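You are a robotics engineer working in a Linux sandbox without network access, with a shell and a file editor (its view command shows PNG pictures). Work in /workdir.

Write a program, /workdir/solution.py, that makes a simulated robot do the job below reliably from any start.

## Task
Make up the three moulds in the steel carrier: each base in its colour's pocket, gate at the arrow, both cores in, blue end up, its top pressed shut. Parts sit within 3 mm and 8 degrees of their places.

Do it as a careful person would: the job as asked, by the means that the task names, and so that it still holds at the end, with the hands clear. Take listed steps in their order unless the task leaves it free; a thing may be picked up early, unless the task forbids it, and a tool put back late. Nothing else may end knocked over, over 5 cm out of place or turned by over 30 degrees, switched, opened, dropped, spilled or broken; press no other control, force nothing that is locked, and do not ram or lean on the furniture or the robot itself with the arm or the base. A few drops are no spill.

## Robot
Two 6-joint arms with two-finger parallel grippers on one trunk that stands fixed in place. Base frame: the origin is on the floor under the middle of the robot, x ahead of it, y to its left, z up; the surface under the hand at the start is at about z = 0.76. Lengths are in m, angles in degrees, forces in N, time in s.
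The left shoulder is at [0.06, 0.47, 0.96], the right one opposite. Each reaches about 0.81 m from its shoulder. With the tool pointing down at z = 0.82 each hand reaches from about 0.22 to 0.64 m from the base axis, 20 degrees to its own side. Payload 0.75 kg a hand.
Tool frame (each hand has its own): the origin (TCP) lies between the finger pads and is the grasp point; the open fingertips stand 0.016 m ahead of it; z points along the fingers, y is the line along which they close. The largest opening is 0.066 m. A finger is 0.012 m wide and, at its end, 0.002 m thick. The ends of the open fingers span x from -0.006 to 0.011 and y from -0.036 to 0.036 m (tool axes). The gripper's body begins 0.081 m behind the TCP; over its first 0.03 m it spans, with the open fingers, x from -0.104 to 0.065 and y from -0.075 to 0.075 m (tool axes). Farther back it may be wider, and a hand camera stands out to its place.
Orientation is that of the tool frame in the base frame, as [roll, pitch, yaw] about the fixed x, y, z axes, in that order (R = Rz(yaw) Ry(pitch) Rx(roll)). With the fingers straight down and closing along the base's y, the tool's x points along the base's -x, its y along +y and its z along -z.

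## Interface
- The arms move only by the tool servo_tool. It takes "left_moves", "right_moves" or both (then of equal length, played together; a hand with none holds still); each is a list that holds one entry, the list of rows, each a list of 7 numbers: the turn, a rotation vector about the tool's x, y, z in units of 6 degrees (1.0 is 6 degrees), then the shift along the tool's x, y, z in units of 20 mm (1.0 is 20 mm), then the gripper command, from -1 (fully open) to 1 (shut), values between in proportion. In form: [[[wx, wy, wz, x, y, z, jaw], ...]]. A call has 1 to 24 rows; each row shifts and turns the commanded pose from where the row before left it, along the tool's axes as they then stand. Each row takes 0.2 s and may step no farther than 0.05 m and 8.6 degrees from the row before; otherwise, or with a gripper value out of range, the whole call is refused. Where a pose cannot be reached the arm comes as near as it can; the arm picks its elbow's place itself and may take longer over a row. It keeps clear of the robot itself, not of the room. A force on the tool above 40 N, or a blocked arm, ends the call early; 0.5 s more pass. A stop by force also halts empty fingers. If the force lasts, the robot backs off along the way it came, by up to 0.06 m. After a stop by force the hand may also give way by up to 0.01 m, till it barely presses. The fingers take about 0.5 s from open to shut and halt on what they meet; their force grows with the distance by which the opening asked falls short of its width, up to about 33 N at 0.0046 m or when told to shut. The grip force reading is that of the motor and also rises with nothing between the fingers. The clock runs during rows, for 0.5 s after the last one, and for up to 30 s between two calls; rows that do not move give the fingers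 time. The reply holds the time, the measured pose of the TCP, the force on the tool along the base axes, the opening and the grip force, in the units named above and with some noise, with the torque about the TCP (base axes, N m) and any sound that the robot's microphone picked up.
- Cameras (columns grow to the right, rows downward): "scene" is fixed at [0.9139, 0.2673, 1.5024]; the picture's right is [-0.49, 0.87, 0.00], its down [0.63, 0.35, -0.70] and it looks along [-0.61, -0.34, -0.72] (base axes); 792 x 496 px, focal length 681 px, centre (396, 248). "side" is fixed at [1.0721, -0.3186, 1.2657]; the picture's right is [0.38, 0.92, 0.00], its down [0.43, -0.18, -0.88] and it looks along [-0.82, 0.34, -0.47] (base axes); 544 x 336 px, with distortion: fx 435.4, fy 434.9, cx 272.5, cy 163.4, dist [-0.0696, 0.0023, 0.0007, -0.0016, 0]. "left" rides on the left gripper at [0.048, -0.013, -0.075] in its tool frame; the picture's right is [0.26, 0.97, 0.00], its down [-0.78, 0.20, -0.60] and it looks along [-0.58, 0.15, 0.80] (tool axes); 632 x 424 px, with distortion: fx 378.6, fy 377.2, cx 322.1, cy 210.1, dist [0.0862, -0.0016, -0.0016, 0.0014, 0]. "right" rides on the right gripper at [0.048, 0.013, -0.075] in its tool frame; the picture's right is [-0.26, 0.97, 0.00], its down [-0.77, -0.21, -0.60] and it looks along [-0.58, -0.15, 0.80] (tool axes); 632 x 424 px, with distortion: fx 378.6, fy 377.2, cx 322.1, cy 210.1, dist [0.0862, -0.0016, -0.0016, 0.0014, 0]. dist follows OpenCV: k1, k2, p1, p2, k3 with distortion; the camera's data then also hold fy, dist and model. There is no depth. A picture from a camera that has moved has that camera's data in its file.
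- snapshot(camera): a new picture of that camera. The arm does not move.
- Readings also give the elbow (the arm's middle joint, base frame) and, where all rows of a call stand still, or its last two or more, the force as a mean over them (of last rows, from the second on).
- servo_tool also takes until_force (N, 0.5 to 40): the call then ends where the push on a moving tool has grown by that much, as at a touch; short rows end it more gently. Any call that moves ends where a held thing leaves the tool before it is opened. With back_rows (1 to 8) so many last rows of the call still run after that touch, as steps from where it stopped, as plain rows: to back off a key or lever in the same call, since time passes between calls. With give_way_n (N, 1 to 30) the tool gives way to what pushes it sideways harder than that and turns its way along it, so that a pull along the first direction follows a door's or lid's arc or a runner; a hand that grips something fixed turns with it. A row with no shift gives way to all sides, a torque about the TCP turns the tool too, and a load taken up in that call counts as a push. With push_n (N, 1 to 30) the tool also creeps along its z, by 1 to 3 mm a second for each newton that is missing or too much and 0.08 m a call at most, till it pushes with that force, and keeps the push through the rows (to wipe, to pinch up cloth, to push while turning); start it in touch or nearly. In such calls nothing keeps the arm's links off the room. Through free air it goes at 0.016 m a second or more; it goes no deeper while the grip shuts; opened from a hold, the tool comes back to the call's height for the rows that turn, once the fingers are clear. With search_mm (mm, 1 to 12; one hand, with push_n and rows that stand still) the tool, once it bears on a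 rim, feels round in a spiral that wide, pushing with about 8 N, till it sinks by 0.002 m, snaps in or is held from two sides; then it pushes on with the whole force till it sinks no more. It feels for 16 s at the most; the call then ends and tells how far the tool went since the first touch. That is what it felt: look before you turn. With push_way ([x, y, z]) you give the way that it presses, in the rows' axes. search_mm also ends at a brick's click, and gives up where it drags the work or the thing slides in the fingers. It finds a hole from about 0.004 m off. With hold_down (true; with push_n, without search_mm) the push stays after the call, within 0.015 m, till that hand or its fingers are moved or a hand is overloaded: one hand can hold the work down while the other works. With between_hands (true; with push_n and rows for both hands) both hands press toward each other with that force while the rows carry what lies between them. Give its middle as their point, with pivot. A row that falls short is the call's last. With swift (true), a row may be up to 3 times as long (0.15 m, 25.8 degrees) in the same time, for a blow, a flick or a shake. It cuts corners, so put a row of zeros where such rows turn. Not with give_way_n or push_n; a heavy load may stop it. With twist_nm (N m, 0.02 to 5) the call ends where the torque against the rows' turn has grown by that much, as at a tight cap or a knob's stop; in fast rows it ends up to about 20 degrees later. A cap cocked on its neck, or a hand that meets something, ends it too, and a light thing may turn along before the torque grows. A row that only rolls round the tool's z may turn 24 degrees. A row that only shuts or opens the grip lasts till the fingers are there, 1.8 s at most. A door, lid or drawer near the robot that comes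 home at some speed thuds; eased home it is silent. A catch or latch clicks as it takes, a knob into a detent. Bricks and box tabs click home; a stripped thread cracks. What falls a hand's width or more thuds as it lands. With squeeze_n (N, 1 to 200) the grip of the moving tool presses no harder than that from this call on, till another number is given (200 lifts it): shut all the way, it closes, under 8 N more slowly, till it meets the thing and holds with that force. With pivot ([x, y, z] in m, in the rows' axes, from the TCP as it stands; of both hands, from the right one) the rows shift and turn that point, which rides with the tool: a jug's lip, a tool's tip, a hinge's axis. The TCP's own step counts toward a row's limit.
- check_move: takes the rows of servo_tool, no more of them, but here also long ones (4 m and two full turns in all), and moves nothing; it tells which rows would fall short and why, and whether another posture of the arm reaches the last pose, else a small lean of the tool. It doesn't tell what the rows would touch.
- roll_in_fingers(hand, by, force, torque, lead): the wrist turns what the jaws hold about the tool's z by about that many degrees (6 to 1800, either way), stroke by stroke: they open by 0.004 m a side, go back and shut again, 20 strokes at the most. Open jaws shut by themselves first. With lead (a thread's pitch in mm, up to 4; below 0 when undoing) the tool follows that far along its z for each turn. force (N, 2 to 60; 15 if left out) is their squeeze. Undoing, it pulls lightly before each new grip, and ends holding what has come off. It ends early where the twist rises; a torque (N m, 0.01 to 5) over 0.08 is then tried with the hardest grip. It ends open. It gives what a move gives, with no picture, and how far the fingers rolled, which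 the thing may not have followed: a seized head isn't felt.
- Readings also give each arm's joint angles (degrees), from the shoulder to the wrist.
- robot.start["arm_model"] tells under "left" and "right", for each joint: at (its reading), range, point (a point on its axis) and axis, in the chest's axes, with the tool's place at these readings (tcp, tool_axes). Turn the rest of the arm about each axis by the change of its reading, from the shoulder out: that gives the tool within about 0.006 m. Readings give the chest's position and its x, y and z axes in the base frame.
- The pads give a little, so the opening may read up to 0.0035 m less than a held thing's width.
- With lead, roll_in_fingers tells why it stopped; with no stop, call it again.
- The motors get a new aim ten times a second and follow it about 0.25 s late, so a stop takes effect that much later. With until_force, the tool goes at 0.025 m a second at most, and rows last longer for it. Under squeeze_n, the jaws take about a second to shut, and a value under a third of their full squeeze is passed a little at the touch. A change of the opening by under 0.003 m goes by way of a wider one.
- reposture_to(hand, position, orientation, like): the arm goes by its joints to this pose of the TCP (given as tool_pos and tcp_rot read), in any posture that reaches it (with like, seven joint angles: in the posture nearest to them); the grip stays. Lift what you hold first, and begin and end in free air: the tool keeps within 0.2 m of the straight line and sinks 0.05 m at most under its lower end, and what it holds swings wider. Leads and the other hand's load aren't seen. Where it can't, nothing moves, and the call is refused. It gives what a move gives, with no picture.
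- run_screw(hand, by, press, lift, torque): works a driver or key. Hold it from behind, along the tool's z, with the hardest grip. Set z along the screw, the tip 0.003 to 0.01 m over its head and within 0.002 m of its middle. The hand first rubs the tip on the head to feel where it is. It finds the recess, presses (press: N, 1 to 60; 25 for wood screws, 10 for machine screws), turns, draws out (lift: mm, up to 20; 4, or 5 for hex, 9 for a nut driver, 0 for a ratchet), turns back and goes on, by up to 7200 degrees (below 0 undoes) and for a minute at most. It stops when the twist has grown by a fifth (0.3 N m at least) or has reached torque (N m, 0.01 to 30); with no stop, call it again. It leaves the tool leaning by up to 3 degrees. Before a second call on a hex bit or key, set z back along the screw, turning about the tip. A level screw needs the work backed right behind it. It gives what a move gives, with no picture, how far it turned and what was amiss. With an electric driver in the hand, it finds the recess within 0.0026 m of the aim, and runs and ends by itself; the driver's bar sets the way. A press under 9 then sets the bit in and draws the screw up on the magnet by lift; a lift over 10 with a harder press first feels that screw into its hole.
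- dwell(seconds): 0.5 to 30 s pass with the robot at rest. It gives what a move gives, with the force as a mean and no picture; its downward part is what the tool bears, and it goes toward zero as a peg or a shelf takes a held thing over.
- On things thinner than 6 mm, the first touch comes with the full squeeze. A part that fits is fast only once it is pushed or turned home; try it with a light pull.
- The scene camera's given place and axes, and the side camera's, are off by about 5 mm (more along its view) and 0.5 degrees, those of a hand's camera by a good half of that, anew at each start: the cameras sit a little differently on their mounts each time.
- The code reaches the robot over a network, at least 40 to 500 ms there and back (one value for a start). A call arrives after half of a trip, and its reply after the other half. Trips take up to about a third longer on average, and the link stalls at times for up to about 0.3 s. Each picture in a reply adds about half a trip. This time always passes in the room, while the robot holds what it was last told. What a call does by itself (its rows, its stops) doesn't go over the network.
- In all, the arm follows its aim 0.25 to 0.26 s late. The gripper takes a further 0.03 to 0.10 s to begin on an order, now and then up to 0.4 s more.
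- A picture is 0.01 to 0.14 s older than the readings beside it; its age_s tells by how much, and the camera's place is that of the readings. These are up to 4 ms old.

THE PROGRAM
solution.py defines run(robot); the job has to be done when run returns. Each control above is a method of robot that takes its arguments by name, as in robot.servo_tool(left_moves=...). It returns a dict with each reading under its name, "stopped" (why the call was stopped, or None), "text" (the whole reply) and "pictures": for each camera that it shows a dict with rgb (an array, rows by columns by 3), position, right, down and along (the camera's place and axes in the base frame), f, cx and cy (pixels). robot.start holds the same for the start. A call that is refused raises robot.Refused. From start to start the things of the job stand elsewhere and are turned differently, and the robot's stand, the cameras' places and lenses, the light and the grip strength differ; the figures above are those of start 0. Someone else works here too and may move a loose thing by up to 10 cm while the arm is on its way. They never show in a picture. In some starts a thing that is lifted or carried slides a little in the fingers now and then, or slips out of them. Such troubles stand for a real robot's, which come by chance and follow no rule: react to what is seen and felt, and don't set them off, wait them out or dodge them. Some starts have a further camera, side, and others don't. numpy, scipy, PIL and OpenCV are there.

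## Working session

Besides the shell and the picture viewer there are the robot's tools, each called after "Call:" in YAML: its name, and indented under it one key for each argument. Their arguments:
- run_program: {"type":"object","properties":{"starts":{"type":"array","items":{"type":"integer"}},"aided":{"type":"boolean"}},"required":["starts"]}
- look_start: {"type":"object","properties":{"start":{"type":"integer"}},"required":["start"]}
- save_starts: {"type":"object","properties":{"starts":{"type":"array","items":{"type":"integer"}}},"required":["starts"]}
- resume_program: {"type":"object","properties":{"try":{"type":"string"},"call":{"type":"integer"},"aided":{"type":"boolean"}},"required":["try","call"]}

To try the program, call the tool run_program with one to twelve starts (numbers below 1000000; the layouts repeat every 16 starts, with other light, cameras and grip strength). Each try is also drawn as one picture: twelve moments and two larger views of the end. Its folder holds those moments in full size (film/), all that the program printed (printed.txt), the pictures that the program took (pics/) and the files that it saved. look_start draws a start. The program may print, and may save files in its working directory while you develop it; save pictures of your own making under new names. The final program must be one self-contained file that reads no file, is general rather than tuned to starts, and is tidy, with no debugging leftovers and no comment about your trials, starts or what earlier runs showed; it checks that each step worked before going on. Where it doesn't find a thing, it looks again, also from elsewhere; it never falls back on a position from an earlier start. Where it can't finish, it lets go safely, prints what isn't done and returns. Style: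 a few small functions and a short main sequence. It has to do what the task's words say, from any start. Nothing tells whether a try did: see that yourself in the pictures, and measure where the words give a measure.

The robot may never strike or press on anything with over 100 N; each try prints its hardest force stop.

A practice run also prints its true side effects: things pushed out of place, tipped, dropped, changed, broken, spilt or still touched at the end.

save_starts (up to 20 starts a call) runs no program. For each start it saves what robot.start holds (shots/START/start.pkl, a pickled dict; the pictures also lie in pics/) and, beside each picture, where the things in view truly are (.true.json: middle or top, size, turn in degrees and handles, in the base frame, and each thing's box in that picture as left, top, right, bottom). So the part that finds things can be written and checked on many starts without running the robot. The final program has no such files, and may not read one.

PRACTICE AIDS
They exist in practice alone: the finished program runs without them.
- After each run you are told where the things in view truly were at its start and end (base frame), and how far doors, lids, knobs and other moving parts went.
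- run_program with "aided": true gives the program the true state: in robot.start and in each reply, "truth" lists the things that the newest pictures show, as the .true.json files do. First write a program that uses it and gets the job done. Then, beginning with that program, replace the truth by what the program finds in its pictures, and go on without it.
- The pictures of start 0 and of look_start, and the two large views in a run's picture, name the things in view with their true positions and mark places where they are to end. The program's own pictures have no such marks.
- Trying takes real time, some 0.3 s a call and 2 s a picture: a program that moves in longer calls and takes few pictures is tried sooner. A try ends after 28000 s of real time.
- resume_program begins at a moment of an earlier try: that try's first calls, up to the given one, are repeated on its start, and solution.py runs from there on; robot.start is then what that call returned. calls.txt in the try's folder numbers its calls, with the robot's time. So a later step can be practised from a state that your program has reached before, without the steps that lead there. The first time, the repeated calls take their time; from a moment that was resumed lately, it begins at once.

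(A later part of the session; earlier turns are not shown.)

```bash
cd /workdir; ls -R runs/003_start0 | head -40; cut -c1-400 runs/003_start0/printed.txt | head -90; head -20 runs/003_start0/calls.txt | cut -c1-200
```

```text
runs/003_start0:
calls.txt
film
film.png
pics
printed.txt
solution.py

runs/003_start0/film:
00_0s.png
01_6s.png
02_6s.png
03_11s.png
04_11s.png
05_16s.png
06_16s.png
07_21s.png
08_21s.png
09_26s.png
10_26s.png
11_30s.png

runs/003_start0/pics:
000_left.json
000_left.png
000_right.json
000_right.png
000_scene.json
000_scene.png
000_side.json
000_side.png
030_left.json
030_left.png
/workdir/runs/003_start0 ['.link', 'solution.py', 'printed.txt', 'pics'] 3.13.15 (main, Aug  5 2026, 12:25:43) [GCC 15.3.0] 2
['Refused', 'start']
real 3.0709002017974854 dict_keys(['stopped', 'text', 'clock', 'left_tool_pos', 'left_tcp_rot', 'left_wrist_force', 'left_wrist_torque', 'left_gripper_width', 'left_finger_force', 'left_joint angles', 'left_elbow', 'right_tool_pos', 'right_tcp_rot', 'right_wrist_force', 'right_wrist_torque', 'right_gripper_width', 'right_finger_force', 'right_joint angles', 'right_elbow', "left joints allow a turn
clock: 3.1
left_tool_pos: [0.416, 0.1307, 0.902]
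left_tcp_rot: [179.7, -0.5, 179.7]
left_wrist_force: [-5.3, 5.3, -0.7]
left_wrist_torque: [0.17, 0.11, 0.01]
left_gripper_width: 0.0661
left_finger_force: 0.0
left_joint angles: [43.6, 31.1, 0.0, 75.2, 0.2, 74.2, 43.2]
left_elbow: [0.2073, 0.328, 1.1881]
right_tool_pos: [0.3227, -0.1462, 1.0571]
right_tcp_rot: [-179.7, -0.3, -180.0]
right_wrist_force: [-1.7, -1.4, -0.1]
right_wrist_torque: [0.05, -0.14, -0.01]
right_gripper_width: 0.066
right_finger_force: 0.0
right_joint angles: [50.9, 11.7, 0.0, 75.4, 0.1, 93.4, 50.8]
right_elbow: [0.1327, -0.375, 1.2417]
left joints allow a turn about the tool's z of: [210.0, -130.0]
chest position: [-0.0001, -0.0001, 0.9599]
chest axes: [[1.0, 0.0, 0.0], [0.0, 1.0, 0.0], [0.0, 0.0, 1.0]]
real 0.988450288772583 4.3 [0.4165, 0.1305, 0.9017] [179.8, -0.5, 179.7] [-5.7, 4.0, -0.6]
real 1.062467336654663 5.5 [0.4169, 0.1301, 0.9012] [179.8, -0.5, 179.7] [-4.8, 4.4, -0.1]
real 1.8167853355407715 6.8 [0.4172, 0.1299, 0.9013] [179.8, -0.4, 179.7] [-4.2, 4.9, 0.3]
x 1 7.8 [0.4174, 0.1297, 0.9014] [179.9, -0.4, 179.7] [-2.7, 3.6, -0.2] [43.5, 31.3, 0.0, 75.0, 0.2, 74.1, 43.2]
x 1 8.9 [0.4174, 0.1296, 0.9013] [179.9, -0.4, 179.7] [0.2, 0.0, 1.7] [43.5, 31.3, 0.0, 75.0, 0.2, 74.1, 43.2]
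x 1 9.9 [0.4171, 0.1298, 0.9007] [179.9, -0.4, 179.7] [3.8, -3.4, 2.5] [43.5, 31.3, 0.0, 75.1, 0.2, 74.0, 43.2]
x 1 11.0 [0.417, 0.1298, 0.9005] [179.8, -0.4, 179.7] [3.5, -2.6, 1.8] [43.5, 31.4, 0.0, 75.1, 0.2, 74.0, 43.2]
x 1 12.0 [0.4161, 0.1298, 0.8993] [179.8, -0.5, 179.7] [3.6, -2.3, 2.3] [43.6, 31.4, 0.0, 75.3, 0.2, 73.9, 43.2]
x -1 13.0 [0.4159, 0.1299, 0.8992] [179.7, -0.5, 179.7] [0.4, -0.2, -0.5] [43.6, 31.3, 0.0, 75.4, 0.2, 73.9, 43.2]
x -1 14.0 [0.4159, 0.1299, 0.8992] [179.8, -0.5, 179.7] [-3.6, 3.0, -1.6] [43.6, 31.3, 0.0, 75.4, 0.2, 73.9, 43.2]
x -1 15.0 [0.4161, 0.1298, 0.8993] [179.8, -0.5, 179.7] [-4.9, 4.0, -0.1] [43.6, 31.4, 0.0, 75.3, 0.2, 73.9, 43.2]
x -1 16.0 [0.4174, 0.1289, 0.9014] [180.0, -0.3, 179.7] [-6.5, 6.0, -1.0] [43.6, 31.4, 0.0, 74.9, 0.2, 73.9, 43.2]
x -1 17.0 [0.4182, 0.1293, 0.9014] [180.0, -0.3, 179.7] [-6.8, 4.5, -0.9] [43.5, 31.4, 0.0, 74.9, 0.2, 74.0, 43.1]
z 1 18.0 [0.4184, 0.1293, 0.9015] [180.0, -0.2, 179.7] [-4.7, 4.0, -1.1] [43.5, 31.4, 0.0, 74.8, 0.2, 74.0, 43.1]
z 1 19.1 [0.4185, 0.1292, 0.9014] [180.0, -0.2, 179.7] [-3.4, 3.1, 1.7] [43.5, 31.4, 0.0, 74.8, 0.2, 74.0, 43.1]
z 1 20.1 [0.4186, 0.1292, 0.9013] [-179.9, -0.2, 179.7] [-2.7, 2.4, 0.5] [43.4, 31.4, 0.0, 74.8, 0.2, 74.0, 43.1]
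z 1 21.1 [0.419, 0.1291, 0.9006] [-179.9, -0.2, 179.7] [-1.7, 1.6, 1.7] [43.4, 31.5, 0.0, 74.8, 0.2, 73.9, 43.0]
z 1 22.1 [0.4198, 0.1285, 0.9006] [-179.8, 0.0, 179.7] [0.2, -0.8, 3.1] [43.4, 31.6, 0.0, 74.8, 0.2, 73.6, 43.0]
z -1 23.1 [0.4197, 0.1286, 0.9003] [-179.8, -0.1, 179.7] [-3.0, 2.9, 0.9] [43.4, 31.6, 0.0, 74.8, 0.2, 73.5, 43.0]
z -1 24.2 [0.4198, 0.1286, 0.9002] [-179.8, -0.1, 179.7] [-2.8, 2.5, 1.2] [43.4, 31.6, 0.0, 74.8, 0.3, 73.5, 43.0]
z -1 25.2 [0.4196, 0.1288, 0.9001] [-179.8, -0.1, 179.7] [-4.0, 3.4, -1.1] [43.4, 31.6, 0.0, 74.8, 0.3, 73.6, 43.0]
z -1 26.2 [0.4192, 0.1292, 0.9002] [180.0, -0.3, 179.8] [-2.7, 2.0, -0.5] [43.4, 31.6, 0.0, 74.7, 0.3, 73.8, 43.0]
z -1 27.3 [0.4193, 0.1293, 0.9002] [180.0, -0.3, 179.7] [-2.6, 2.2, -0.3] [43.4, 31.6, 0.0, 74.7, 0.3, 73.8, 43.0]
real 1.3785412311553955 dict_keys(['stopped', 'text', 'taken', 'truth', 'pictures']) taken
[{'name': 'steel mould carrier', 'centre': [0.496, 0.126, 0.767], 'size': [0.226, 0.098, 0.014], 'yaw': -89.0, 'tilt': 0, 'foot_top_z': [0.76, 0.774]}, {'name': 'pink mould base', 'centre': [0.379, 0.142, 0.774], 'size': [0.046, 0.064, 0.029], 'yaw': 63.0, 'tilt': 0, 'foot_top_z': [0.76, 0.789]}, {'name': 'broad blue-tipped core', 'centre': [0.526, -0.075, 0.781], 'size': [0.012, 0.018, 0.032], 'y
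{'stopped': None, 'text': 'left hand would fall short: row 1 (row 1: the arm is stretched; short by 0.281 m and 0.0 degrees; no clear posture reaches the last pose from here)', 'left hand would fall short': 'row 1 (row 1: the arm is stretched; short by 0.281 m and 0.0 degrees; no clear posture reaches the last pose from here)', 'truth': [{'name': 'steel mould carrier', 'centre': [0.496, 0.126, 0.7
clock: 29.9
left_tool_pos: [0.4195, 0.1294, 0.9002]
left_tcp_rot: [180.0, -0.3, 179.7]
left_wrist_force: [-3.1, 1.4, -0.3]
left_mean force: [-2.48, 1.79, -0.49]
left_wrist_torque: [-0.05, -0.14, -0.01]
left_gripper_width: 0.0661
left_finger_force: 0.1
left_joint angles: [43.4, 31.6, 0.0, 74.7, 0.3, 73.9, 43.0]
left_elbow: [0.2095, 0.3267, 1.1842]
right_tool_pos: [0.3229, -0.1462, 1.0573]
right_tcp_rot: [-179.6, -0.4, 180.0]
right_wrist_force: [-0.3, 0.4, -0.6]
right_mean force: [-0.23, -0.1, -0.16]
right_wrist_torque: [0.01, -0.03, 0.01]
right_gripper_width: 0.066
right_finger_force: 0.0
right_joint angles: [50.9, 11.8, 0.0, 75.3, 0.1, 93.5, 50.8]
right_elbow: [0.1327, -0.375, 1.2417]
chest position: [-0.0001, -0.0001, 0.9599]
chest axes: [[1.0, 0.0, 0.0], [0.0, 1.0, 0.0], [0.0, 0.0, 1.0]]
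1 3.1 s servo_tool
2 4.3 s servo_tool
3 5.5 s servo_tool
4 6.8 s servo_tool
5 7.8 s servo_tool
6 8.9 s servo_tool
7 9.9 s servo_tool
8 11.0 s servo_tool
9 12.0 s servo_tool
10 13.0 s servo_tool
11 14.0 s servo_tool
12 15.0 s servo_tool
13 16.0 s servo_tool
14 17.0 s servo_tool
15 18.0 s servo_tool
16 19.1 s servo_tool
17 20.1 s servo_tool
18 21.1 s servo_tool
19 22.1 s servo_tool
20 23.1 s servo_tool
```

```bash
mkdir -p /workdir/dev; cd /workdir; cat > dev/kin0.py <<'E'
import numpy as np, pickle, time, os, sys
from scipy.spatial.transform import Rotation as Ro
D=np.diag([-1.,1,-1])
def rv(w): return Ro.from_rotvec(w).as_matrix()
def Rz(a): return rv([0,0,np.radians(a)])
def Ry(a): return rv([0,np.radians(a),0])
def Rx(a): return rv([np.radians(a),0,0])
def pose(r,h): return np.array(r[h+'_tool_pos']), Ro.from_euler('xyz',r[h+'_tcp_rot'],degrees=True).as_matrix()
IDX=[0,1,3,4,5,6]
class Kin:
    def __init__(s,start,h):
        m=start['arm_model'][h]; c=np.array(start['chest position'])
        s.q0=np.radians(np.array(m['at'])[IDX]); s.pt=np.array(m['point'])[IDX]+c
        s.ax=np.array(m['axis'])[IDX]; s.ax/=np.linalg.norm(s.ax,axis=1)[:,None]
        s.p=np.array(m['tcp'])+c; s.R=Ro.from_matrix(np.array(m['tool_axes']).T).as_matrix()
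        s.rng=np.radians(np.array(m['range'])[IDX])
    def fk(s,q,jac=False):
        R=np.eye(3); t=np.zeros(3); A=[];P=[]
        for j in range(6):
            A.append(R@s.ax[j]);P.append(R@s.pt[j]+t)
            Q=rv(s.ax[j]*(q[j]-s.q0[j])); t=t+R@(s.pt[j]-Q@s.pt[j]); R=R@Q
        p=R@s.p+t; Rt=R@s.R
        if not jac: return p,Rt
        A=np.array(A);P=np.array(P)
        return p,Rt,np.vstack([np.cross(A,p-P).T,A.T])
    def ik(s,p,R,q):
        q=q.copy()
        for i in range(60):
            p0,R0,J=s.fk(q,True)
            e=np.r_[p-p0,Ro.from_matrix(R@R0.T).as_rotvec()]
            if np.abs(e).max()<1e-7: break
            d=np.linalg.solve(J.T@J+1e-6*np.eye(6),J.T@e); q+=d*min(1,0.3/np.abs(d).max())
        return q
def row(p,R,p1,R1,jaw): return list(np.degrees(Ro.from_matrix(R.T@R1).as_rotvec())/6)+list(R.T@(p1-p)/0.02)+[jaw]
def path(p,R,p1,R1,step=0.025,ang=8):
    w=Ro.from_matrix(R.T@R1).as_rotvec()
    n=max(1,int(np.ceil(max(np.linalg.norm(p1-p)/step,np.degrees(np.linalg.norm(w))/ang))))
    return [(p+(p1-p)*i/n,R@rv(w*i/n)) for i in range(1,n+1)]
class Bot:
    def __init__(s,robot):
        s.robot=robot; s.r=robot.start; s.kin={h:Kin(robot.start,h) for h in('left','right')}
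        s.cmd={h:pose(s.r,h) for h in s.kin}; s.jaw={h:-1 for h in s.kin}; s.log=[]; s.pics=[]
    def q(s,h): return np.radians(np.array(s.r[h+'_joint angles'])[IDX])
    def play(s,paths,**kw):
        n=max(len(p) for p in paths.values())
        for k in range(0,n,24):
            a={}
            for h,ps in paths.items():
                rows=[]
                for i in range(k,min(n,k+24)):
                    t=ps[min(i,len(ps)-1)]; rows.append([float(x) for x in row(*s.cmd[h],*t,s.jaw[h])]); s.cmd[h]=t
                a[h+'_moves']=[rows]
            s.r=s.robot.servo_tool(**a,**kw)
            if s.r['stopped']: print('STOP',s.r['stopped'])
        s.log.append((dict(s.cmd),{k:v for k,v in s.r.items() if k not in('pictures','text','truth')}))
        return s.r
    def go(s,tg,**kw): return s.play({h:path(*s.cmd[h],*t) for h,t in tg.items()},**kw)
    def snap(s,h,tag=''):
        r=s.robot.snapshot(camera=h); p=dict(r['pictures'][h]); p.update(cam=h,tag=tag,truth=r.get('truth'),read=s.log[-1][1] if s.log else None,cmd=dict(s.cmd)); s.pics.append(p); return p
    def save(s): pickle.dump(dict(start=s.robot.start,log=s.log,pics=s.pics),open('data.pkl','wb'))
CAM={'left':(np.array([0.048,-0.013,-0.075]),np.array([-0.577,0.152,0.802])),'right':(np.array([0.048,0.013,-0.075]),np.array([-0.577,-0.152,0.802]))}
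def view(h,T,R,d): return np.array(T)-R@(CAM[h][0]+d*CAM[h][1]),R
E
cat > solution.py <<'E'
import sys; sys.path.insert(0,'/workdir/dev')
from kin0 import *
def run(robot):
    b=Bot(robot); tr=robot.start['truth']
    def th(n): return [np.array(t['centre']) for t in tr if t['name'].startswith(n)]
    car=th('steel')[0]; rng=np.random.default_rng(1)
    stand=th('purple mould top')[0]+[0.06,0,0]
    b.go({'right':(np.array([0.3,-0.25,1.0]),D)})
    b.go({'left':view('left',car,D,0.25),'right':view('right',stand+[0,-0.08,0],D,0.25)})
    q0={h:b.kin[h].ik(*b.cmd[h],b.q(h)) for h in b.kin}
    for i in range(36):
        amp=np.radians([0.8,0.8,0.8,2,2,2])*(1.5 if i%3==0 else 0.7)
        b.go({h:b.kin[h].fk(q0[h]+amp*rng.uniform(-1,1,6)) for h in b.kin})
        if i%2==0: b.snap('left','fr')
    b.go({'right':(np.array([0.3,-0.3,1.0]),D)})
    for yaw,pit,d,off in [(0,0,0.3,0),(0,0,0.18,0),(0,0,0.16,0.072),(0,0,0.16,-0.072),(0,20,0.18,0),(0,-20,0.22,0),(-45,0,0.2,0),(-90,0,0.2,0),(-135,0,0.2,0.07),(-90,0,0.2,0.07),(0,0,0.2,0),(45,0,0.2,0),(90,0,0.2,0.07),(45,0,0.2,0),(0,0,0.25,0)]:
        b.go({'left':view('left',car+[0,off,0.007],Rz(yaw)@D@Ry(-pit),d)}); b.snap('left','car')
    for n in ['brown mould base','pink mould base']:
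        for yaw,pit,d in [(0,0,0.14),(0,-30,0.135),(-60,0,0.14),(-120,-15,0.14)]:
            b.go({'left':view('left',th(n)[0]+[0,0,0.014],Rz(yaw)@D@Ry(-pit),d)}); b.snap('left','base')
        b.go({'left':view('left',th(n)[0],D,0.2)})
    for j in [-0.5,0,0.4,0.6,1,-1]:
        b.jaw['left']=j; b.play({'left':[b.cmd['left']]*4}); b.snap('left','jaw')
    b.go({'left':(np.array([0.3,0.3,1.0]),D)})
    cs=sorted(th('broad')+th('narrow'),key=lambda c:np.linalg.norm(c[:2]-[0.06,-0.47]))
    for c in [cs[0],cs[2],th('pink mould top')[0]]:
        for yaw,pit,d in [(0,0,0.14),(45,20,0.15),(90,0,0.14)]:
            b.go({'right':view('right',c+[0,0,0.012],Rz(yaw)@D@Ry(-pit),d)}); b.snap('right','core')
    b.save()
E
```

```text
(no output)
```

Call:
run_program:
  starts: [4,10]
  aided: true

```text
start 4: the program ran to its end; ended at 181 s after 136 calls; force stops 0; side effects: none; picture: runs/004_start4/film.png
truly, at the start (base frame, m): steel mould carrier middle [0.455, 0.178, 0.767], turned -92.0 degrees; pink mould base middle [0.313, 0.22, 0.774], turned -86.0 degrees; broad blue-tipped core middle [0.476, -0.025, 0.781], turned -90.0 degrees; narrow blue-tipped core middle [0.49, 0.031, 0.776], turned -95.0 degrees; brown mould base middle [0.317, 0.113, 0.774], turned -10.0 degrees; broad blue-tipped core middle [0.519, -0.061, 0.776], turned -11.0 degrees; narrow blue-tipped core middle [0.436, -0.065, 0.781], turned -90.0 degrees; purple mould base middle [0.398, 0.367, 0.774], turned -94.0 degrees; broad blue-tipped core middle [0.442, -0.178, 0.776], turned 45.0 degrees; narrow blue-tipped core middle [0.373, -0.072, 0.776], turned -70.0 degrees; pink mould top middle [0.352, -0.176, 0.77], turned 42.0 degrees; brown mould top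 middle [0.328, 0.018, 0.77], turned -95.0 degrees; purple mould top middle [0.315, -0.086, 0.77], turned -96.0 degrees; core stand middle [0.456, -0.065, 0.767], turned -90.0 degrees; wax ring middle [0.596, 0.131, 0.767], turned -82.0 degrees; wax ring middle [0.591, 0.09, 0.767], turned -104.0 degrees
truly, at the end (base frame, m): steel mould carrier middle [0.455, 0.178, 0.767], turned -92.0 degrees; pink mould base middle [0.313, 0.22, 0.774], turned -86.0 degrees; broad blue-tipped core middle [0.476, -0.025, 0.781], turned -90.0 degrees; narrow blue-tipped core middle [0.49, 0.031, 0.776], turned -95.0 degrees; brown mould base middle [0.317, 0.113, 0.774], turned -10.0 degrees; broad blue-tipped core middle [0.519, -0.061, 0.776], turned -11.0 degrees; narrow blue-tipped core middle [0.436, -0.065, 0.781], turned -90.0 degrees; purple mould base middle [0.398, 0.367, 0.774], turned -94.0 degrees; broad blue-tipped core middle [0.442, -0.178, 0.776], turned 45.0 degrees; narrow blue-tipped core middle [0.373, -0.072, 0.776], turned -70.0 degrees; pink mould top middle [0.352, -0.176, 0.77], turned 42.0 degrees; brown mould top middle [0.328, 0.018, 0.77], turned -95.0 degrees; purple mould top middle [0.315, -0.086, 0.77], turned -96.0 degrees; core stand middle [0.456, -0.065, 0.767], turned -90.0 degrees; bench scale tare button middle [0.584, -0.175, 0.779], slid to -0.0 (shut 0.0, open 0.002); rubber stamp middle [0.59, -0.29, 0.796], turned -84.0 degrees
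truly, parts that move: bench scale tare button slides from 0 (shut) to 2 (open) mm: -0 at the start, -0 to -0 on the way, -0 at the end

start 10: the program ran to its end; ended at 135 s after 136 calls; force stops 0; side effects: none; picture: runs/004_start10/film.png
truly, at the start (base frame, m): steel mould carrier middle [0.391, 0.107, 0.767], turned -90.0 degrees; pink mould base middle [0.272, 0.204, 0.774], turned -77.0 degrees; broad blue-tipped core middle [0.452, -0.059, 0.781], turned -97.0 degrees; narrow blue-tipped core middle [0.412, -0.054, 0.781], turned -97.0 degrees; brown mould base middle [0.278, 0.066, 0.774], turned 77.0 degrees; broad blue-tipped core middle [0.447, -0.099, 0.781], turned -97.0 degrees; narrow blue-tipped core middle [0.407, -0.094, 0.781], turned -97.0 degrees; purple mould base middle [0.342, 0.283, 0.774], turned -96.0 degrees; broad blue-tipped core middle [0.461, -0.241, 0.776], turned -112.0 degrees; narrow blue-tipped core middle [0.319, -0.18, 0.776], turned 2.0 degrees; pink mould top middle [0.337, -0.256, 0.77], turned -27.0 degrees; brown mould top middle [0.275, -0.023, 0.77], turned -92.0 degrees; purple mould top middle [0.306, -0.105, 0.77], turned -106.0 degrees; talc tin lid middle [0.545, 0.2, 0.778], turned -90.0 degrees; wax ring middle [0.546, 0.081, 0.767], turned -82.0 degrees; talc tin middle [0.545, 0.2, 0.771], turned -90.0 degrees
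truly, at the end (base frame, m): steel mould carrier middle [0.391, 0.107, 0.767], turned -90.0 degrees; pink mould base middle [0.272, 0.204, 0.774], turned -77.0 degrees; broad blue-tipped core middle [0.452, -0.059, 0.781], turned -97.0 degrees; narrow blue-tipped core middle [0.412, -0.054, 0.781], turned -97.0 degrees; brown mould base middle [0.278, 0.066, 0.774], turned 77.0 degrees; broad blue-tipped core middle [0.447, -0.099, 0.781], turned -97.0 degrees; narrow blue-tipped core middle [0.407, -0.094, 0.781], turned -97.0 degrees; purple mould base middle [0.342, 0.283, 0.774], turned -96.0 degrees; broad blue-tipped core middle [0.461, -0.241, 0.776], turned -112.0 degrees; narrow blue-tipped core middle [0.319, -0.18, 0.776], turned 2.0 degrees; pink mould top middle [0.337, -0.256, 0.77], turned -27.0 degrees; brown mould top middle [0.275, -0.023, 0.77], turned -92.0 degrees; purple mould top middle [0.306, -0.105, 0.77], turned -106.0 degrees; bench scale tare button middle [0.534, -0.225, 0.779], slid to -0.0 (shut 0.0, open 0.002); core stand middle [0.427, -0.096, 0.767], turned -97.0 degrees; rubber stamp middle [0.54, -0.34, 0.796], turned -84.0 degrees
truly, parts that move: bench scale tare button slides from 0 (shut) to 2 (open) mm: -0 at the start, -0 to -0 on the way, -0 at the end
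```

```bash
cd /workdir; ls runs; cat runs/*_start4/printed.txt | head; ls -la --time-style=full-iso runs/*_start4 runs/*_start10
```

```text
002_start9
003_start0
004_start10
004_start4
runs/004_start10:
total 48800
drwxr-xr-x 4 agent agent     4096 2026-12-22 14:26:51.770049645 +0000 .
drwxr-xr-x 6 agent agent     4096 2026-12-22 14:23:32.706058584 +0000 ..
-rw-r--r-- 1 agent agent     2791 1970-01-01 00:00:00.000000000 +0000 calls.txt
-rw-r--r-- 1 agent agent 48632456 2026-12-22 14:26:41.206050119 +0000 data.pkl
drwxr-xr-x 2 agent agent     4096 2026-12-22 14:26:51.762049645 +0000 film
-rw-r--r-- 1 agent agent  1310207 1970-01-01 00:00:00.000000000 +0000 film.png
drwxr-xr-x 2 agent agent     4096 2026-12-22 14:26:41.027759668 +0000 pics
-rw-r--r-- 1 agent agent        0 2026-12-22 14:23:33.177727107 +0000 printed.txt
-rw-r--r-- 1 agent agent     1879 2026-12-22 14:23:32.647049462 +0000 solution.py

runs/004_start4:
total 48832
drwxr-xr-x 4 agent agent     4096 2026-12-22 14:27:27.798048027 +0000 .
drwxr-xr-x 6 agent agent     4096 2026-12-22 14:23:32.706058584 +0000 ..
-rw-r--r-- 1 agent agent     2816 1970-01-01 00:00:00.000000000 +0000 calls.txt
-rw-r--r-- 1 agent agent 48631990 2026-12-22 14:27:15.874048562 +0000 data.pkl
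drwxr-xr-x 2 agent agent     4096 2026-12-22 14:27:27.786048027 +0000 film
-rw-r--r-- 1 agent agent  1339396 1970-01-01 00:00:00.000000000 +0000 film.png
drwxr-xr-x 2 agent agent     4096 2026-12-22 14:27:15.801311791 +0000 pics
-rw-r--r-- 1 agent agent        0 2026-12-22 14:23:33.264509611 +0000 printed.txt
-rw-r--r-- 1 agent agent     1879 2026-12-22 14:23:32.717010584 +0000 solution.py
```

```bash
cd /workdir; df -h . | tail -1; cat > dev/sheet.py <<'E'
import cv2,numpy as np
def sheet(ims,cols,name,scale=1):
    ims=[cv2.resize(i,None,fx=scale,fy=scale,interpolation=cv2.INTER_AREA if scale<1 else cv2.INTER_CUBIC) for i in ims]
    H=max(i.shape[0] for i in ims);W=max(i.shape[1] for i in ims)
    ims=[cv2.copyMakeBorder(i,0,H-i.shape[0],0,W-i.shape[1],0) for i in ims]
    while len(ims)%cols: ims.append(ims[0]*0)
    cv2.imwrite(name,np.vstack([np.hstack(ims[i:i+cols]) for i in range(0,len(ims),cols)])[...,::-1])
E
python3 -c "
import sys;sys.path.insert(0,'dev')
from sheet import *
import pickle
d=pickle.load(open('runs/004_start4/data.pkl','rb'))
P=d['pics']
sheet([p['rgb'] for p in P if p['tag']=='base'][:4]+[p['rgb'] for p in P if p['tag']=='car'][2:4],2,'v/z.png',1.2)
sheet([p['rgb'] for p in P if p['tag']=='core'][:9],3,'v/z2.png',0.85)
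"
```

```text
/dev/vda        252G  1.6G   80G   2% /
```

View /workdir/v/z.png

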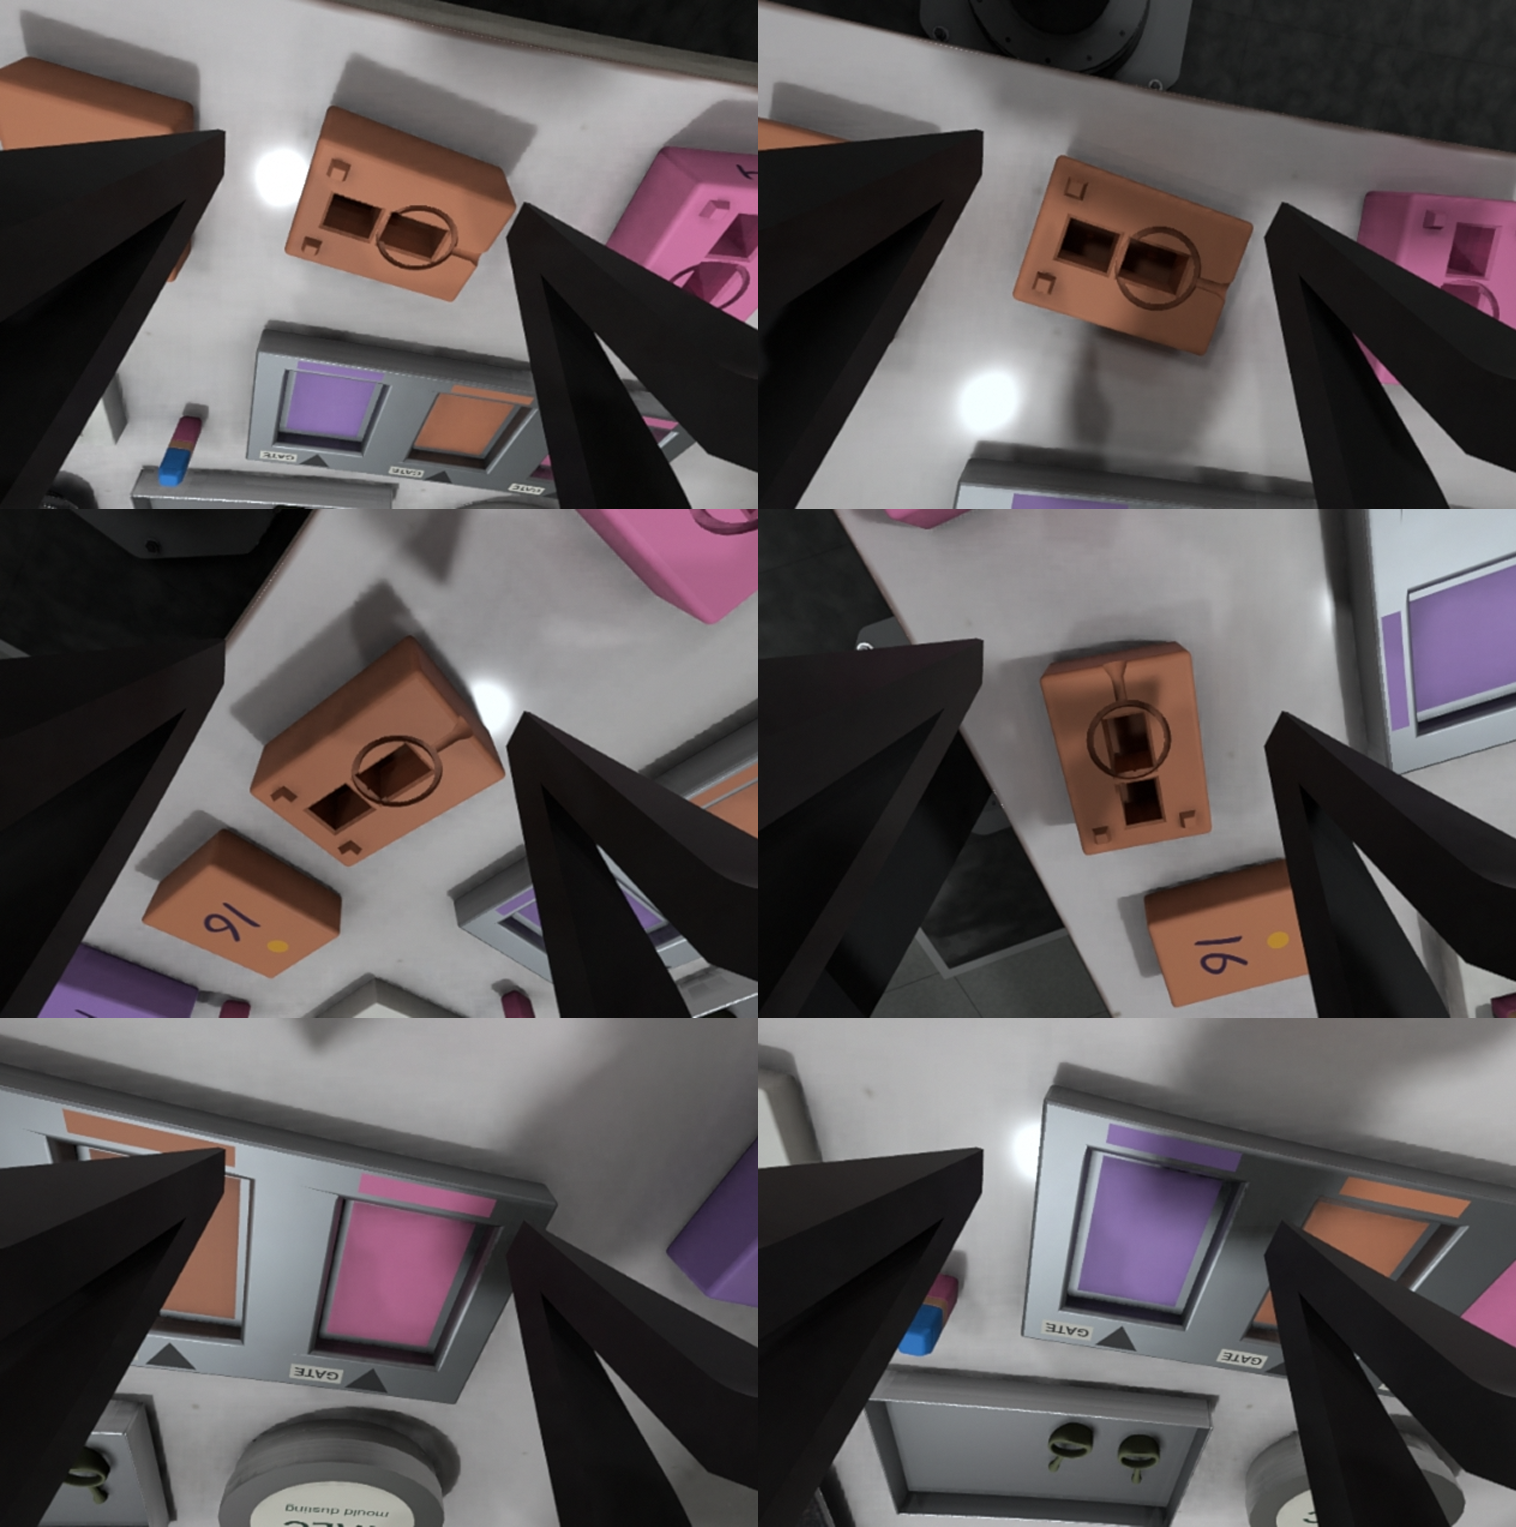

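View /workdir/v/z2.png

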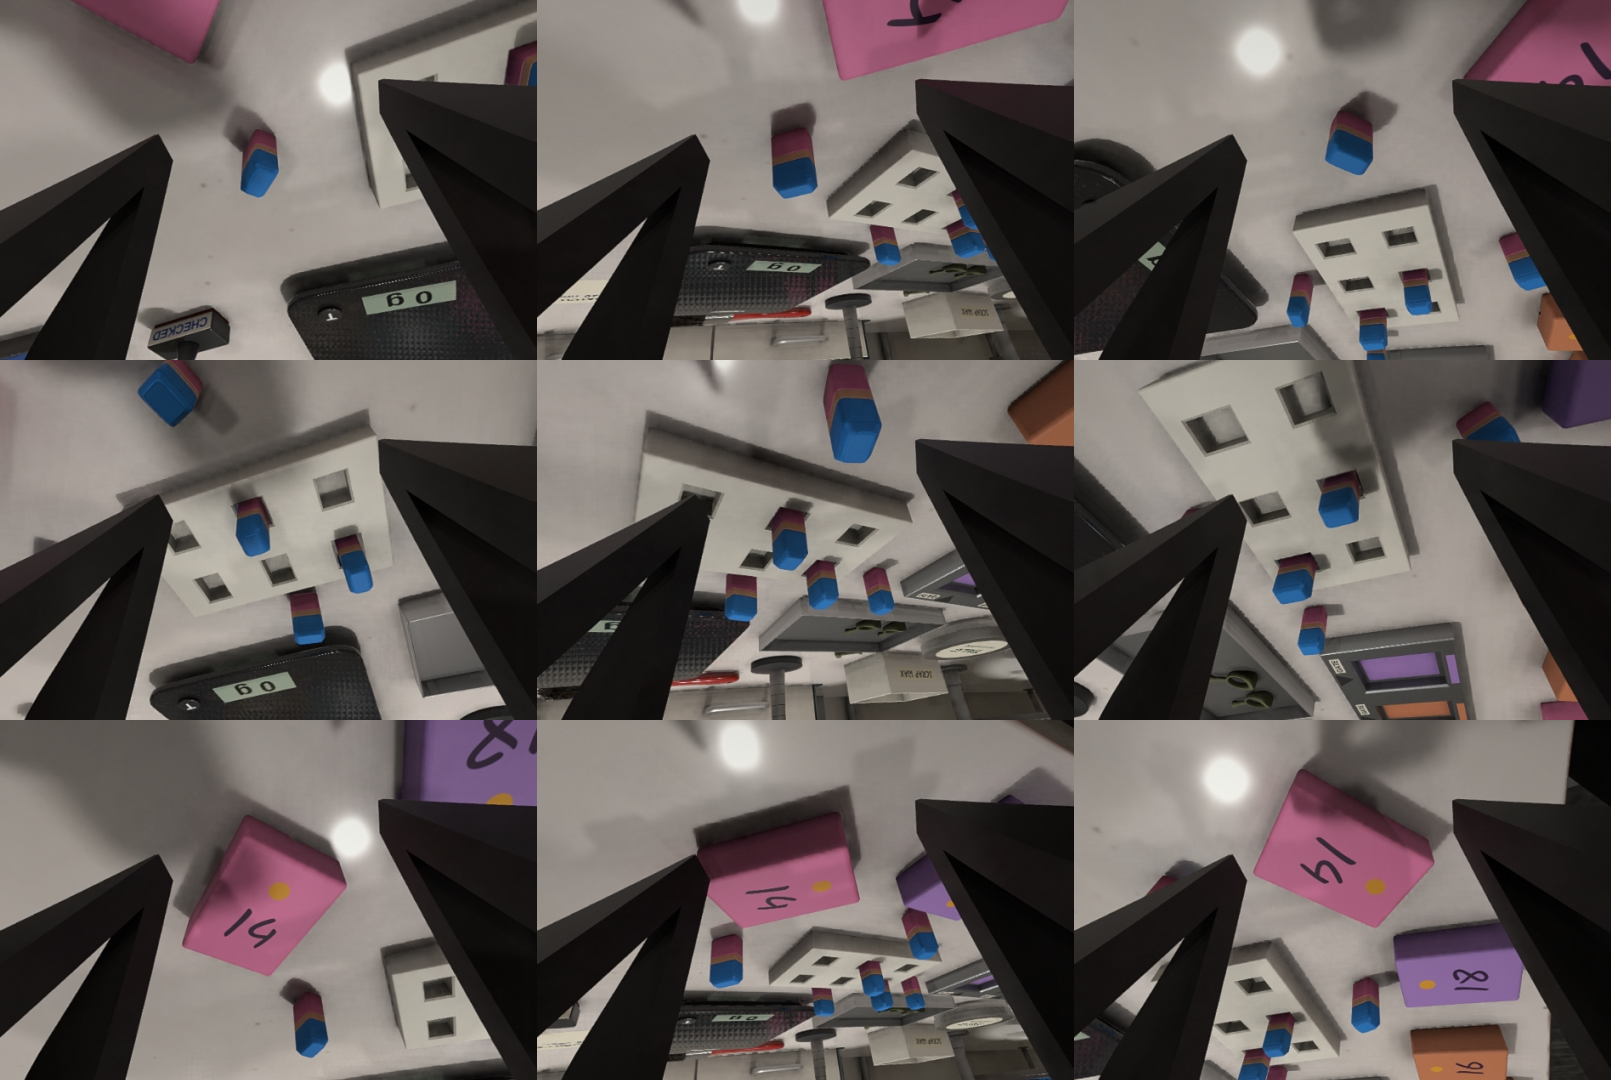

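```bash
cd /workdir; cat > dev/fr.py <<'E'
import sys;sys.path.insert(0,'/workdir/dev')
from kin0 import *
np.set_printoptions(precision=2,suppress=True,linewidth=200)
for run in ['004_start4','004_start10']:
  d=pickle.load(open(f'runs/{run}/data.pkl','rb'))
  for h in ['left','right']:
    k=Kin(d['start'],h); QC=[];QA=[];F=[];T=[]
    for cmd,r in d['log'][1:38]:
        qr=np.radians(np.array(r[h+'_joint angles'])[IDX])
        QC.append(k.ik(*cmd[h],qr)); QA.append(k.ik(*pose(r,h),qr)); T.append(r['clock'])
        J=k.fk(QA[-1],True)[2]; F.append(J.T@np.r_[r[h+'_wrist_force'],r[h+'_wrist_torque']])
    QC=np.degrees(QC);QA=np.degrees(QA);F=np.array(F)
    E=QC-QA; dq=np.diff(QA,axis=0); E=E[1:];F=F[1:]
    print(run,h,'q',QA[0])
    for j in range(6):
        up=dq[:,j]>0.15;dn=dq[:,j]<-0.15
        print(j,'up %.2f+-%.2f n%d dn %.2f+-%.2f n%d'%(E[up,j].mean(),E[up,j].std(),up.sum(),E[dn,j].mean(),E[dn,j].std(),dn.sum()),'tau/deg',np.polyfit(E[:,j],F[:,j],1))
    if run=='004_start4' and h=='left':
        for i in range(16): print(np.round(T[i+1]-T[i],1),QC[i+1]-QA[i],'moved',dq[i],'E',E[i])
E
python3 dev/fr.py
```

```text
004_start4 left q [46.88 20.44 93.13 -0.08 65.55 46.66]
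0 up 0.24+-0.07 n13 dn -0.17+-0.06 n11 tau/deg [-0.95  0.03]
1 up 0.82+-0.00 n1 dn nan+-nan n0 tau/deg [0.08 0.23]
2 up 0.14+-0.21 n8 dn -0.41+-0.07 n5 tau/deg [-3.86 -0.21]
3 up 0.12+-0.22 n17 dn -0.32+-0.10 n14 tau/deg [-0.03 -0.01]
4 up 0.33+-0.16 n16 dn -0.31+-0.17 n16 tau/deg [-1.02 -0.13]
5 up 0.31+-0.13 n15 dn -0.09+-0.18 n18 tau/deg [-0.01  0.  ]
1.2 [-0.18  1.72 -0.18  2.8  -1.52 -0.5 ] moved [-0.06  0.9   0.01  2.25 -1.05 -0.19] E [-0.12  0.82 -0.19  0.55 -0.47 -0.31]
1.7 [-0.33  0.06  0.44 -2.28 -0.37 -0.12] moved [-0.15  0.14  0.01 -1.94 -0.3  -0.24] E [-0.19 -0.08  0.43 -0.33 -0.07  0.12]
1.2 [ 0.52 -0.15  0.7  -0.83  0.    1.71] moved [ 0.33  0.02  0.56 -0.63 -0.13  1.41] E [ 0.18 -0.16  0.14 -0.19  0.13  0.3 ]
1.7 [-1.44 -0.35 -0.   -2.2   1.93  1.1 ] moved [-1.24  0.05 -0.07 -1.79  1.53  0.92] E [-0.2  -0.39  0.07 -0.41  0.4   0.18]
1.2 [ 0.52 -0.1   0.37  3.02 -1.31 -1.09] moved [ 0.17 -0.06  0.11  2.99 -0.98 -1.1 ] E [ 0.34 -0.04  0.26  0.03 -0.34  0.01]
1.9 [ 0.49 -0.95  0.21 -0.16  1.47 -1.44] moved [ 0.16 -0.06  0.1   0.18  0.96 -1.51] E [ 0.32 -0.9   0.12 -0.34  0.5   0.06]
1.3 [ 1.52 -0.53  0.17 -3.81  0.6   3.19] moved [ 1.21  0.04 -0.1  -3.44  0.55  2.76] E [ 0.31 -0.57  0.26 -0.37  0.05  0.43]
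1.9 [-0.27 -0.88  0.41  1.55 -1.34 -2.6 ] moved [-0.08 -0.01  0.02  1.32 -0.97 -2.24] E [-0.18 -0.86  0.39  0.22 -0.38 -0.36]
1.2 [-1.   -0.23 -0.11  1.79  0.4  -0.04] moved [-0.77 -0.01  0.04  1.42  0.23  0.02] E [-0.22 -0.21 -0.15  0.38  0.18 -0.07]
1.9 [ 1.41 -0.98 -0.6  -2.81 -1.71  1.7 ] moved [ 1.24 -0.05 -0.21 -2.57 -1.34  1.46] E [ 0.17 -0.93 -0.39 -0.24 -0.36  0.24]
1.2 [-0.93  0.07  0.45  1.94  0.94 -1.71] moved [-0.76 -0.05  0.27  1.85  0.63 -1.77] E [-0.16  0.12  0.18  0.09  0.32  0.07]
1.8 [0.27 0.05 0.25 1.2  0.73 1.61] moved [0.04 0.01 0.09 1.29 0.7  1.29] E [ 0.23  0.03  0.17 -0.09  0.03  0.32]
1.1 [-0.28  0.41 -0.65  0.8  -0.09 -2.96] moved [-0.03  0.01 -0.29  0.51  0.1  -2.64] E [-0.25  0.4  -0.36  0.29 -0.18 -0.32]
1.7 [-0.61 -0.41 -0.17 -0.37 -0.65  3.11] moved [-0.39  0.01 -0.1  -0.14 -0.24  2.87] E [-0.22 -0.42 -0.06 -0.22 -0.4   0.25]
1.4 [-0.21  0.25  0.52 -1.57  0.3  -1.42] moved [-0.16  0.01  0.19 -1.25 -0.   -1.74] E [-0.04  0.24  0.33 -0.32  0.3   0.33]
1.9 [ 0.89 -0.44 -0.66  2.5  -2.99 -0.52] moved [ 0.79 -0.05 -0.04  2.07 -2.71 -0.34] E [ 0.1  -0.39 -0.62  0.43 -0.28 -0.18]
004_start4 right q [ 56.16  13.03 104.52  -0.17  62.23  56.09]
0 up 0.17+-0.07 n8 dn -0.20+-0.06 n12 tau/deg [-0.78 -0.01]
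1 up 0.73+-0.12 n3 dn nan+-nan n0 tau/deg [-0.2   0.35]
2 up 0.29+-0.11 n5 dn -0.23+-0.17 n6 tau/deg [-3.15  0.25]
3 up 0.29+-0.13 n18 dn -0.02+-0.19 n12 tau/deg [-0.27  0.04]
4 up 0.28+-0.21 n16 dn -0.31+-0.17 n16 tau/deg [-0.9   0.12]
5 up 0.15+-0.18 n17 dn -0.26+-0.21 n13 tau/deg [-0.04 -0.  ]
004_start10 left q [58.69 23.18 88.74 -0.17 67.27 58.61]
0 up 0.11+-0.10 n13 dn -0.26+-0.06 n11 tau/deg [-0.39 -0.04]
1 up 0.66+-0.00 n1 dn nan+-nan n0 tau/deg [0.06 0.14]
2 up 0.06+-0.24 n11 dn -0.32+-0.19 n10 tau/deg [-2.78 -0.59]
3 up 0.49+-0.11 n17 dn 0.12+-0.20 n17 tau/deg [-0.12  0.03]
4 up 0.41+-0.26 n16 dn -0.29+-0.32 n15 tau/deg [-0.78 -0.2 ]
5 up 0.06+-0.18 n15 dn -0.48+-0.22 n18 tau/deg [-0.02 -0.  ]
004_start10 right q [ 55.77   9.66 109.71  -0.09  60.83  55.67]
0 up 0.13+-0.09 n11 dn -0.15+-0.09 n12 tau/deg [-0.31 -0.07]
1 up 0.56+-0.09 n4 dn nan+-nan n0 tau/deg [-0.38  0.32]
2 up 0.34+-0.12 n4 dn -0.20+-0.15 n5 tau/deg [-3.3   0.25]
3 up 0.46+-0.16 n19 dn 0.25+-0.17 n12 tau/deg [-0.2   0.03]
4 up 0.31+-0.16 n16 dn -0.42+-0.16 n16 tau/deg [-0.89  0.09]
5 up -0.04+-0.20 n17 dn -0.40+-0.21 n14 tau/deg [-0.   -0.01]/workdir/dev/fr.py:17: RuntimeWarning: Mean of empty slice.
  print(j,'up %.2f+-%.2f n%d dn %.2f+-%.2f n%d'%(E[up,j].mean(),E[up,j].std(),up.sum(),E[dn,j].mean(),E[dn,j].std(),dn.sum()),'tau/deg',np.polyfit(E[:,j],F[:,j],1))
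numpy/_core/_methods.py:144: RuntimeWarning: invalid value encountered in scalar divide
  ret = ret.dtype.type(ret / rcount)
numpy/_core/_methods.py:222: RuntimeWarning: Degrees of freedom <= 0 for slice
  ret = _var(a, axis=axis, dtype=dtype, out=out, ddof=ddof,
numpy/_core/_methods.py:180: RuntimeWarning: invalid value encountered in divide
  arrmean = um.true_divide(arrmean, div, out=arrmean,
numpy/_core/_methods.py:214: RuntimeWarning: invalid value encountered in scalar divide
  ret = ret.dtype.type(ret / rcount)
```

```bash
cd /workdir; python3 -c "
import sys;sys.path.insert(0,'dev')
from sheet import *
import pickle
d=pickle.load(open('runs/004_start10/data.pkl','rb'))
P=d['pics']
B=[p['rgb'] for p in P if p['tag']=='base']
sheet([b[60:320,190:450] for b in [B[0],B[1],B[2],B[4],B[5],B[7]]],3,'v/z.png',2.1)
C=[p['rgb'] for p in P if p['tag']=='core']
d=pickle.load(open('runs/004_start4/data.pkl','rb'))
C2=[p['rgb'] for p in d['pics'] if p['tag']=='core']
sheet([c[110:260,255:385] for c in C[:3]+C2[:3]]+[C2[4][0:150,300:430],C2[3][0:150,140:270]],4,'v/z2.png',3.1)
"
```

```text
(no output)
```

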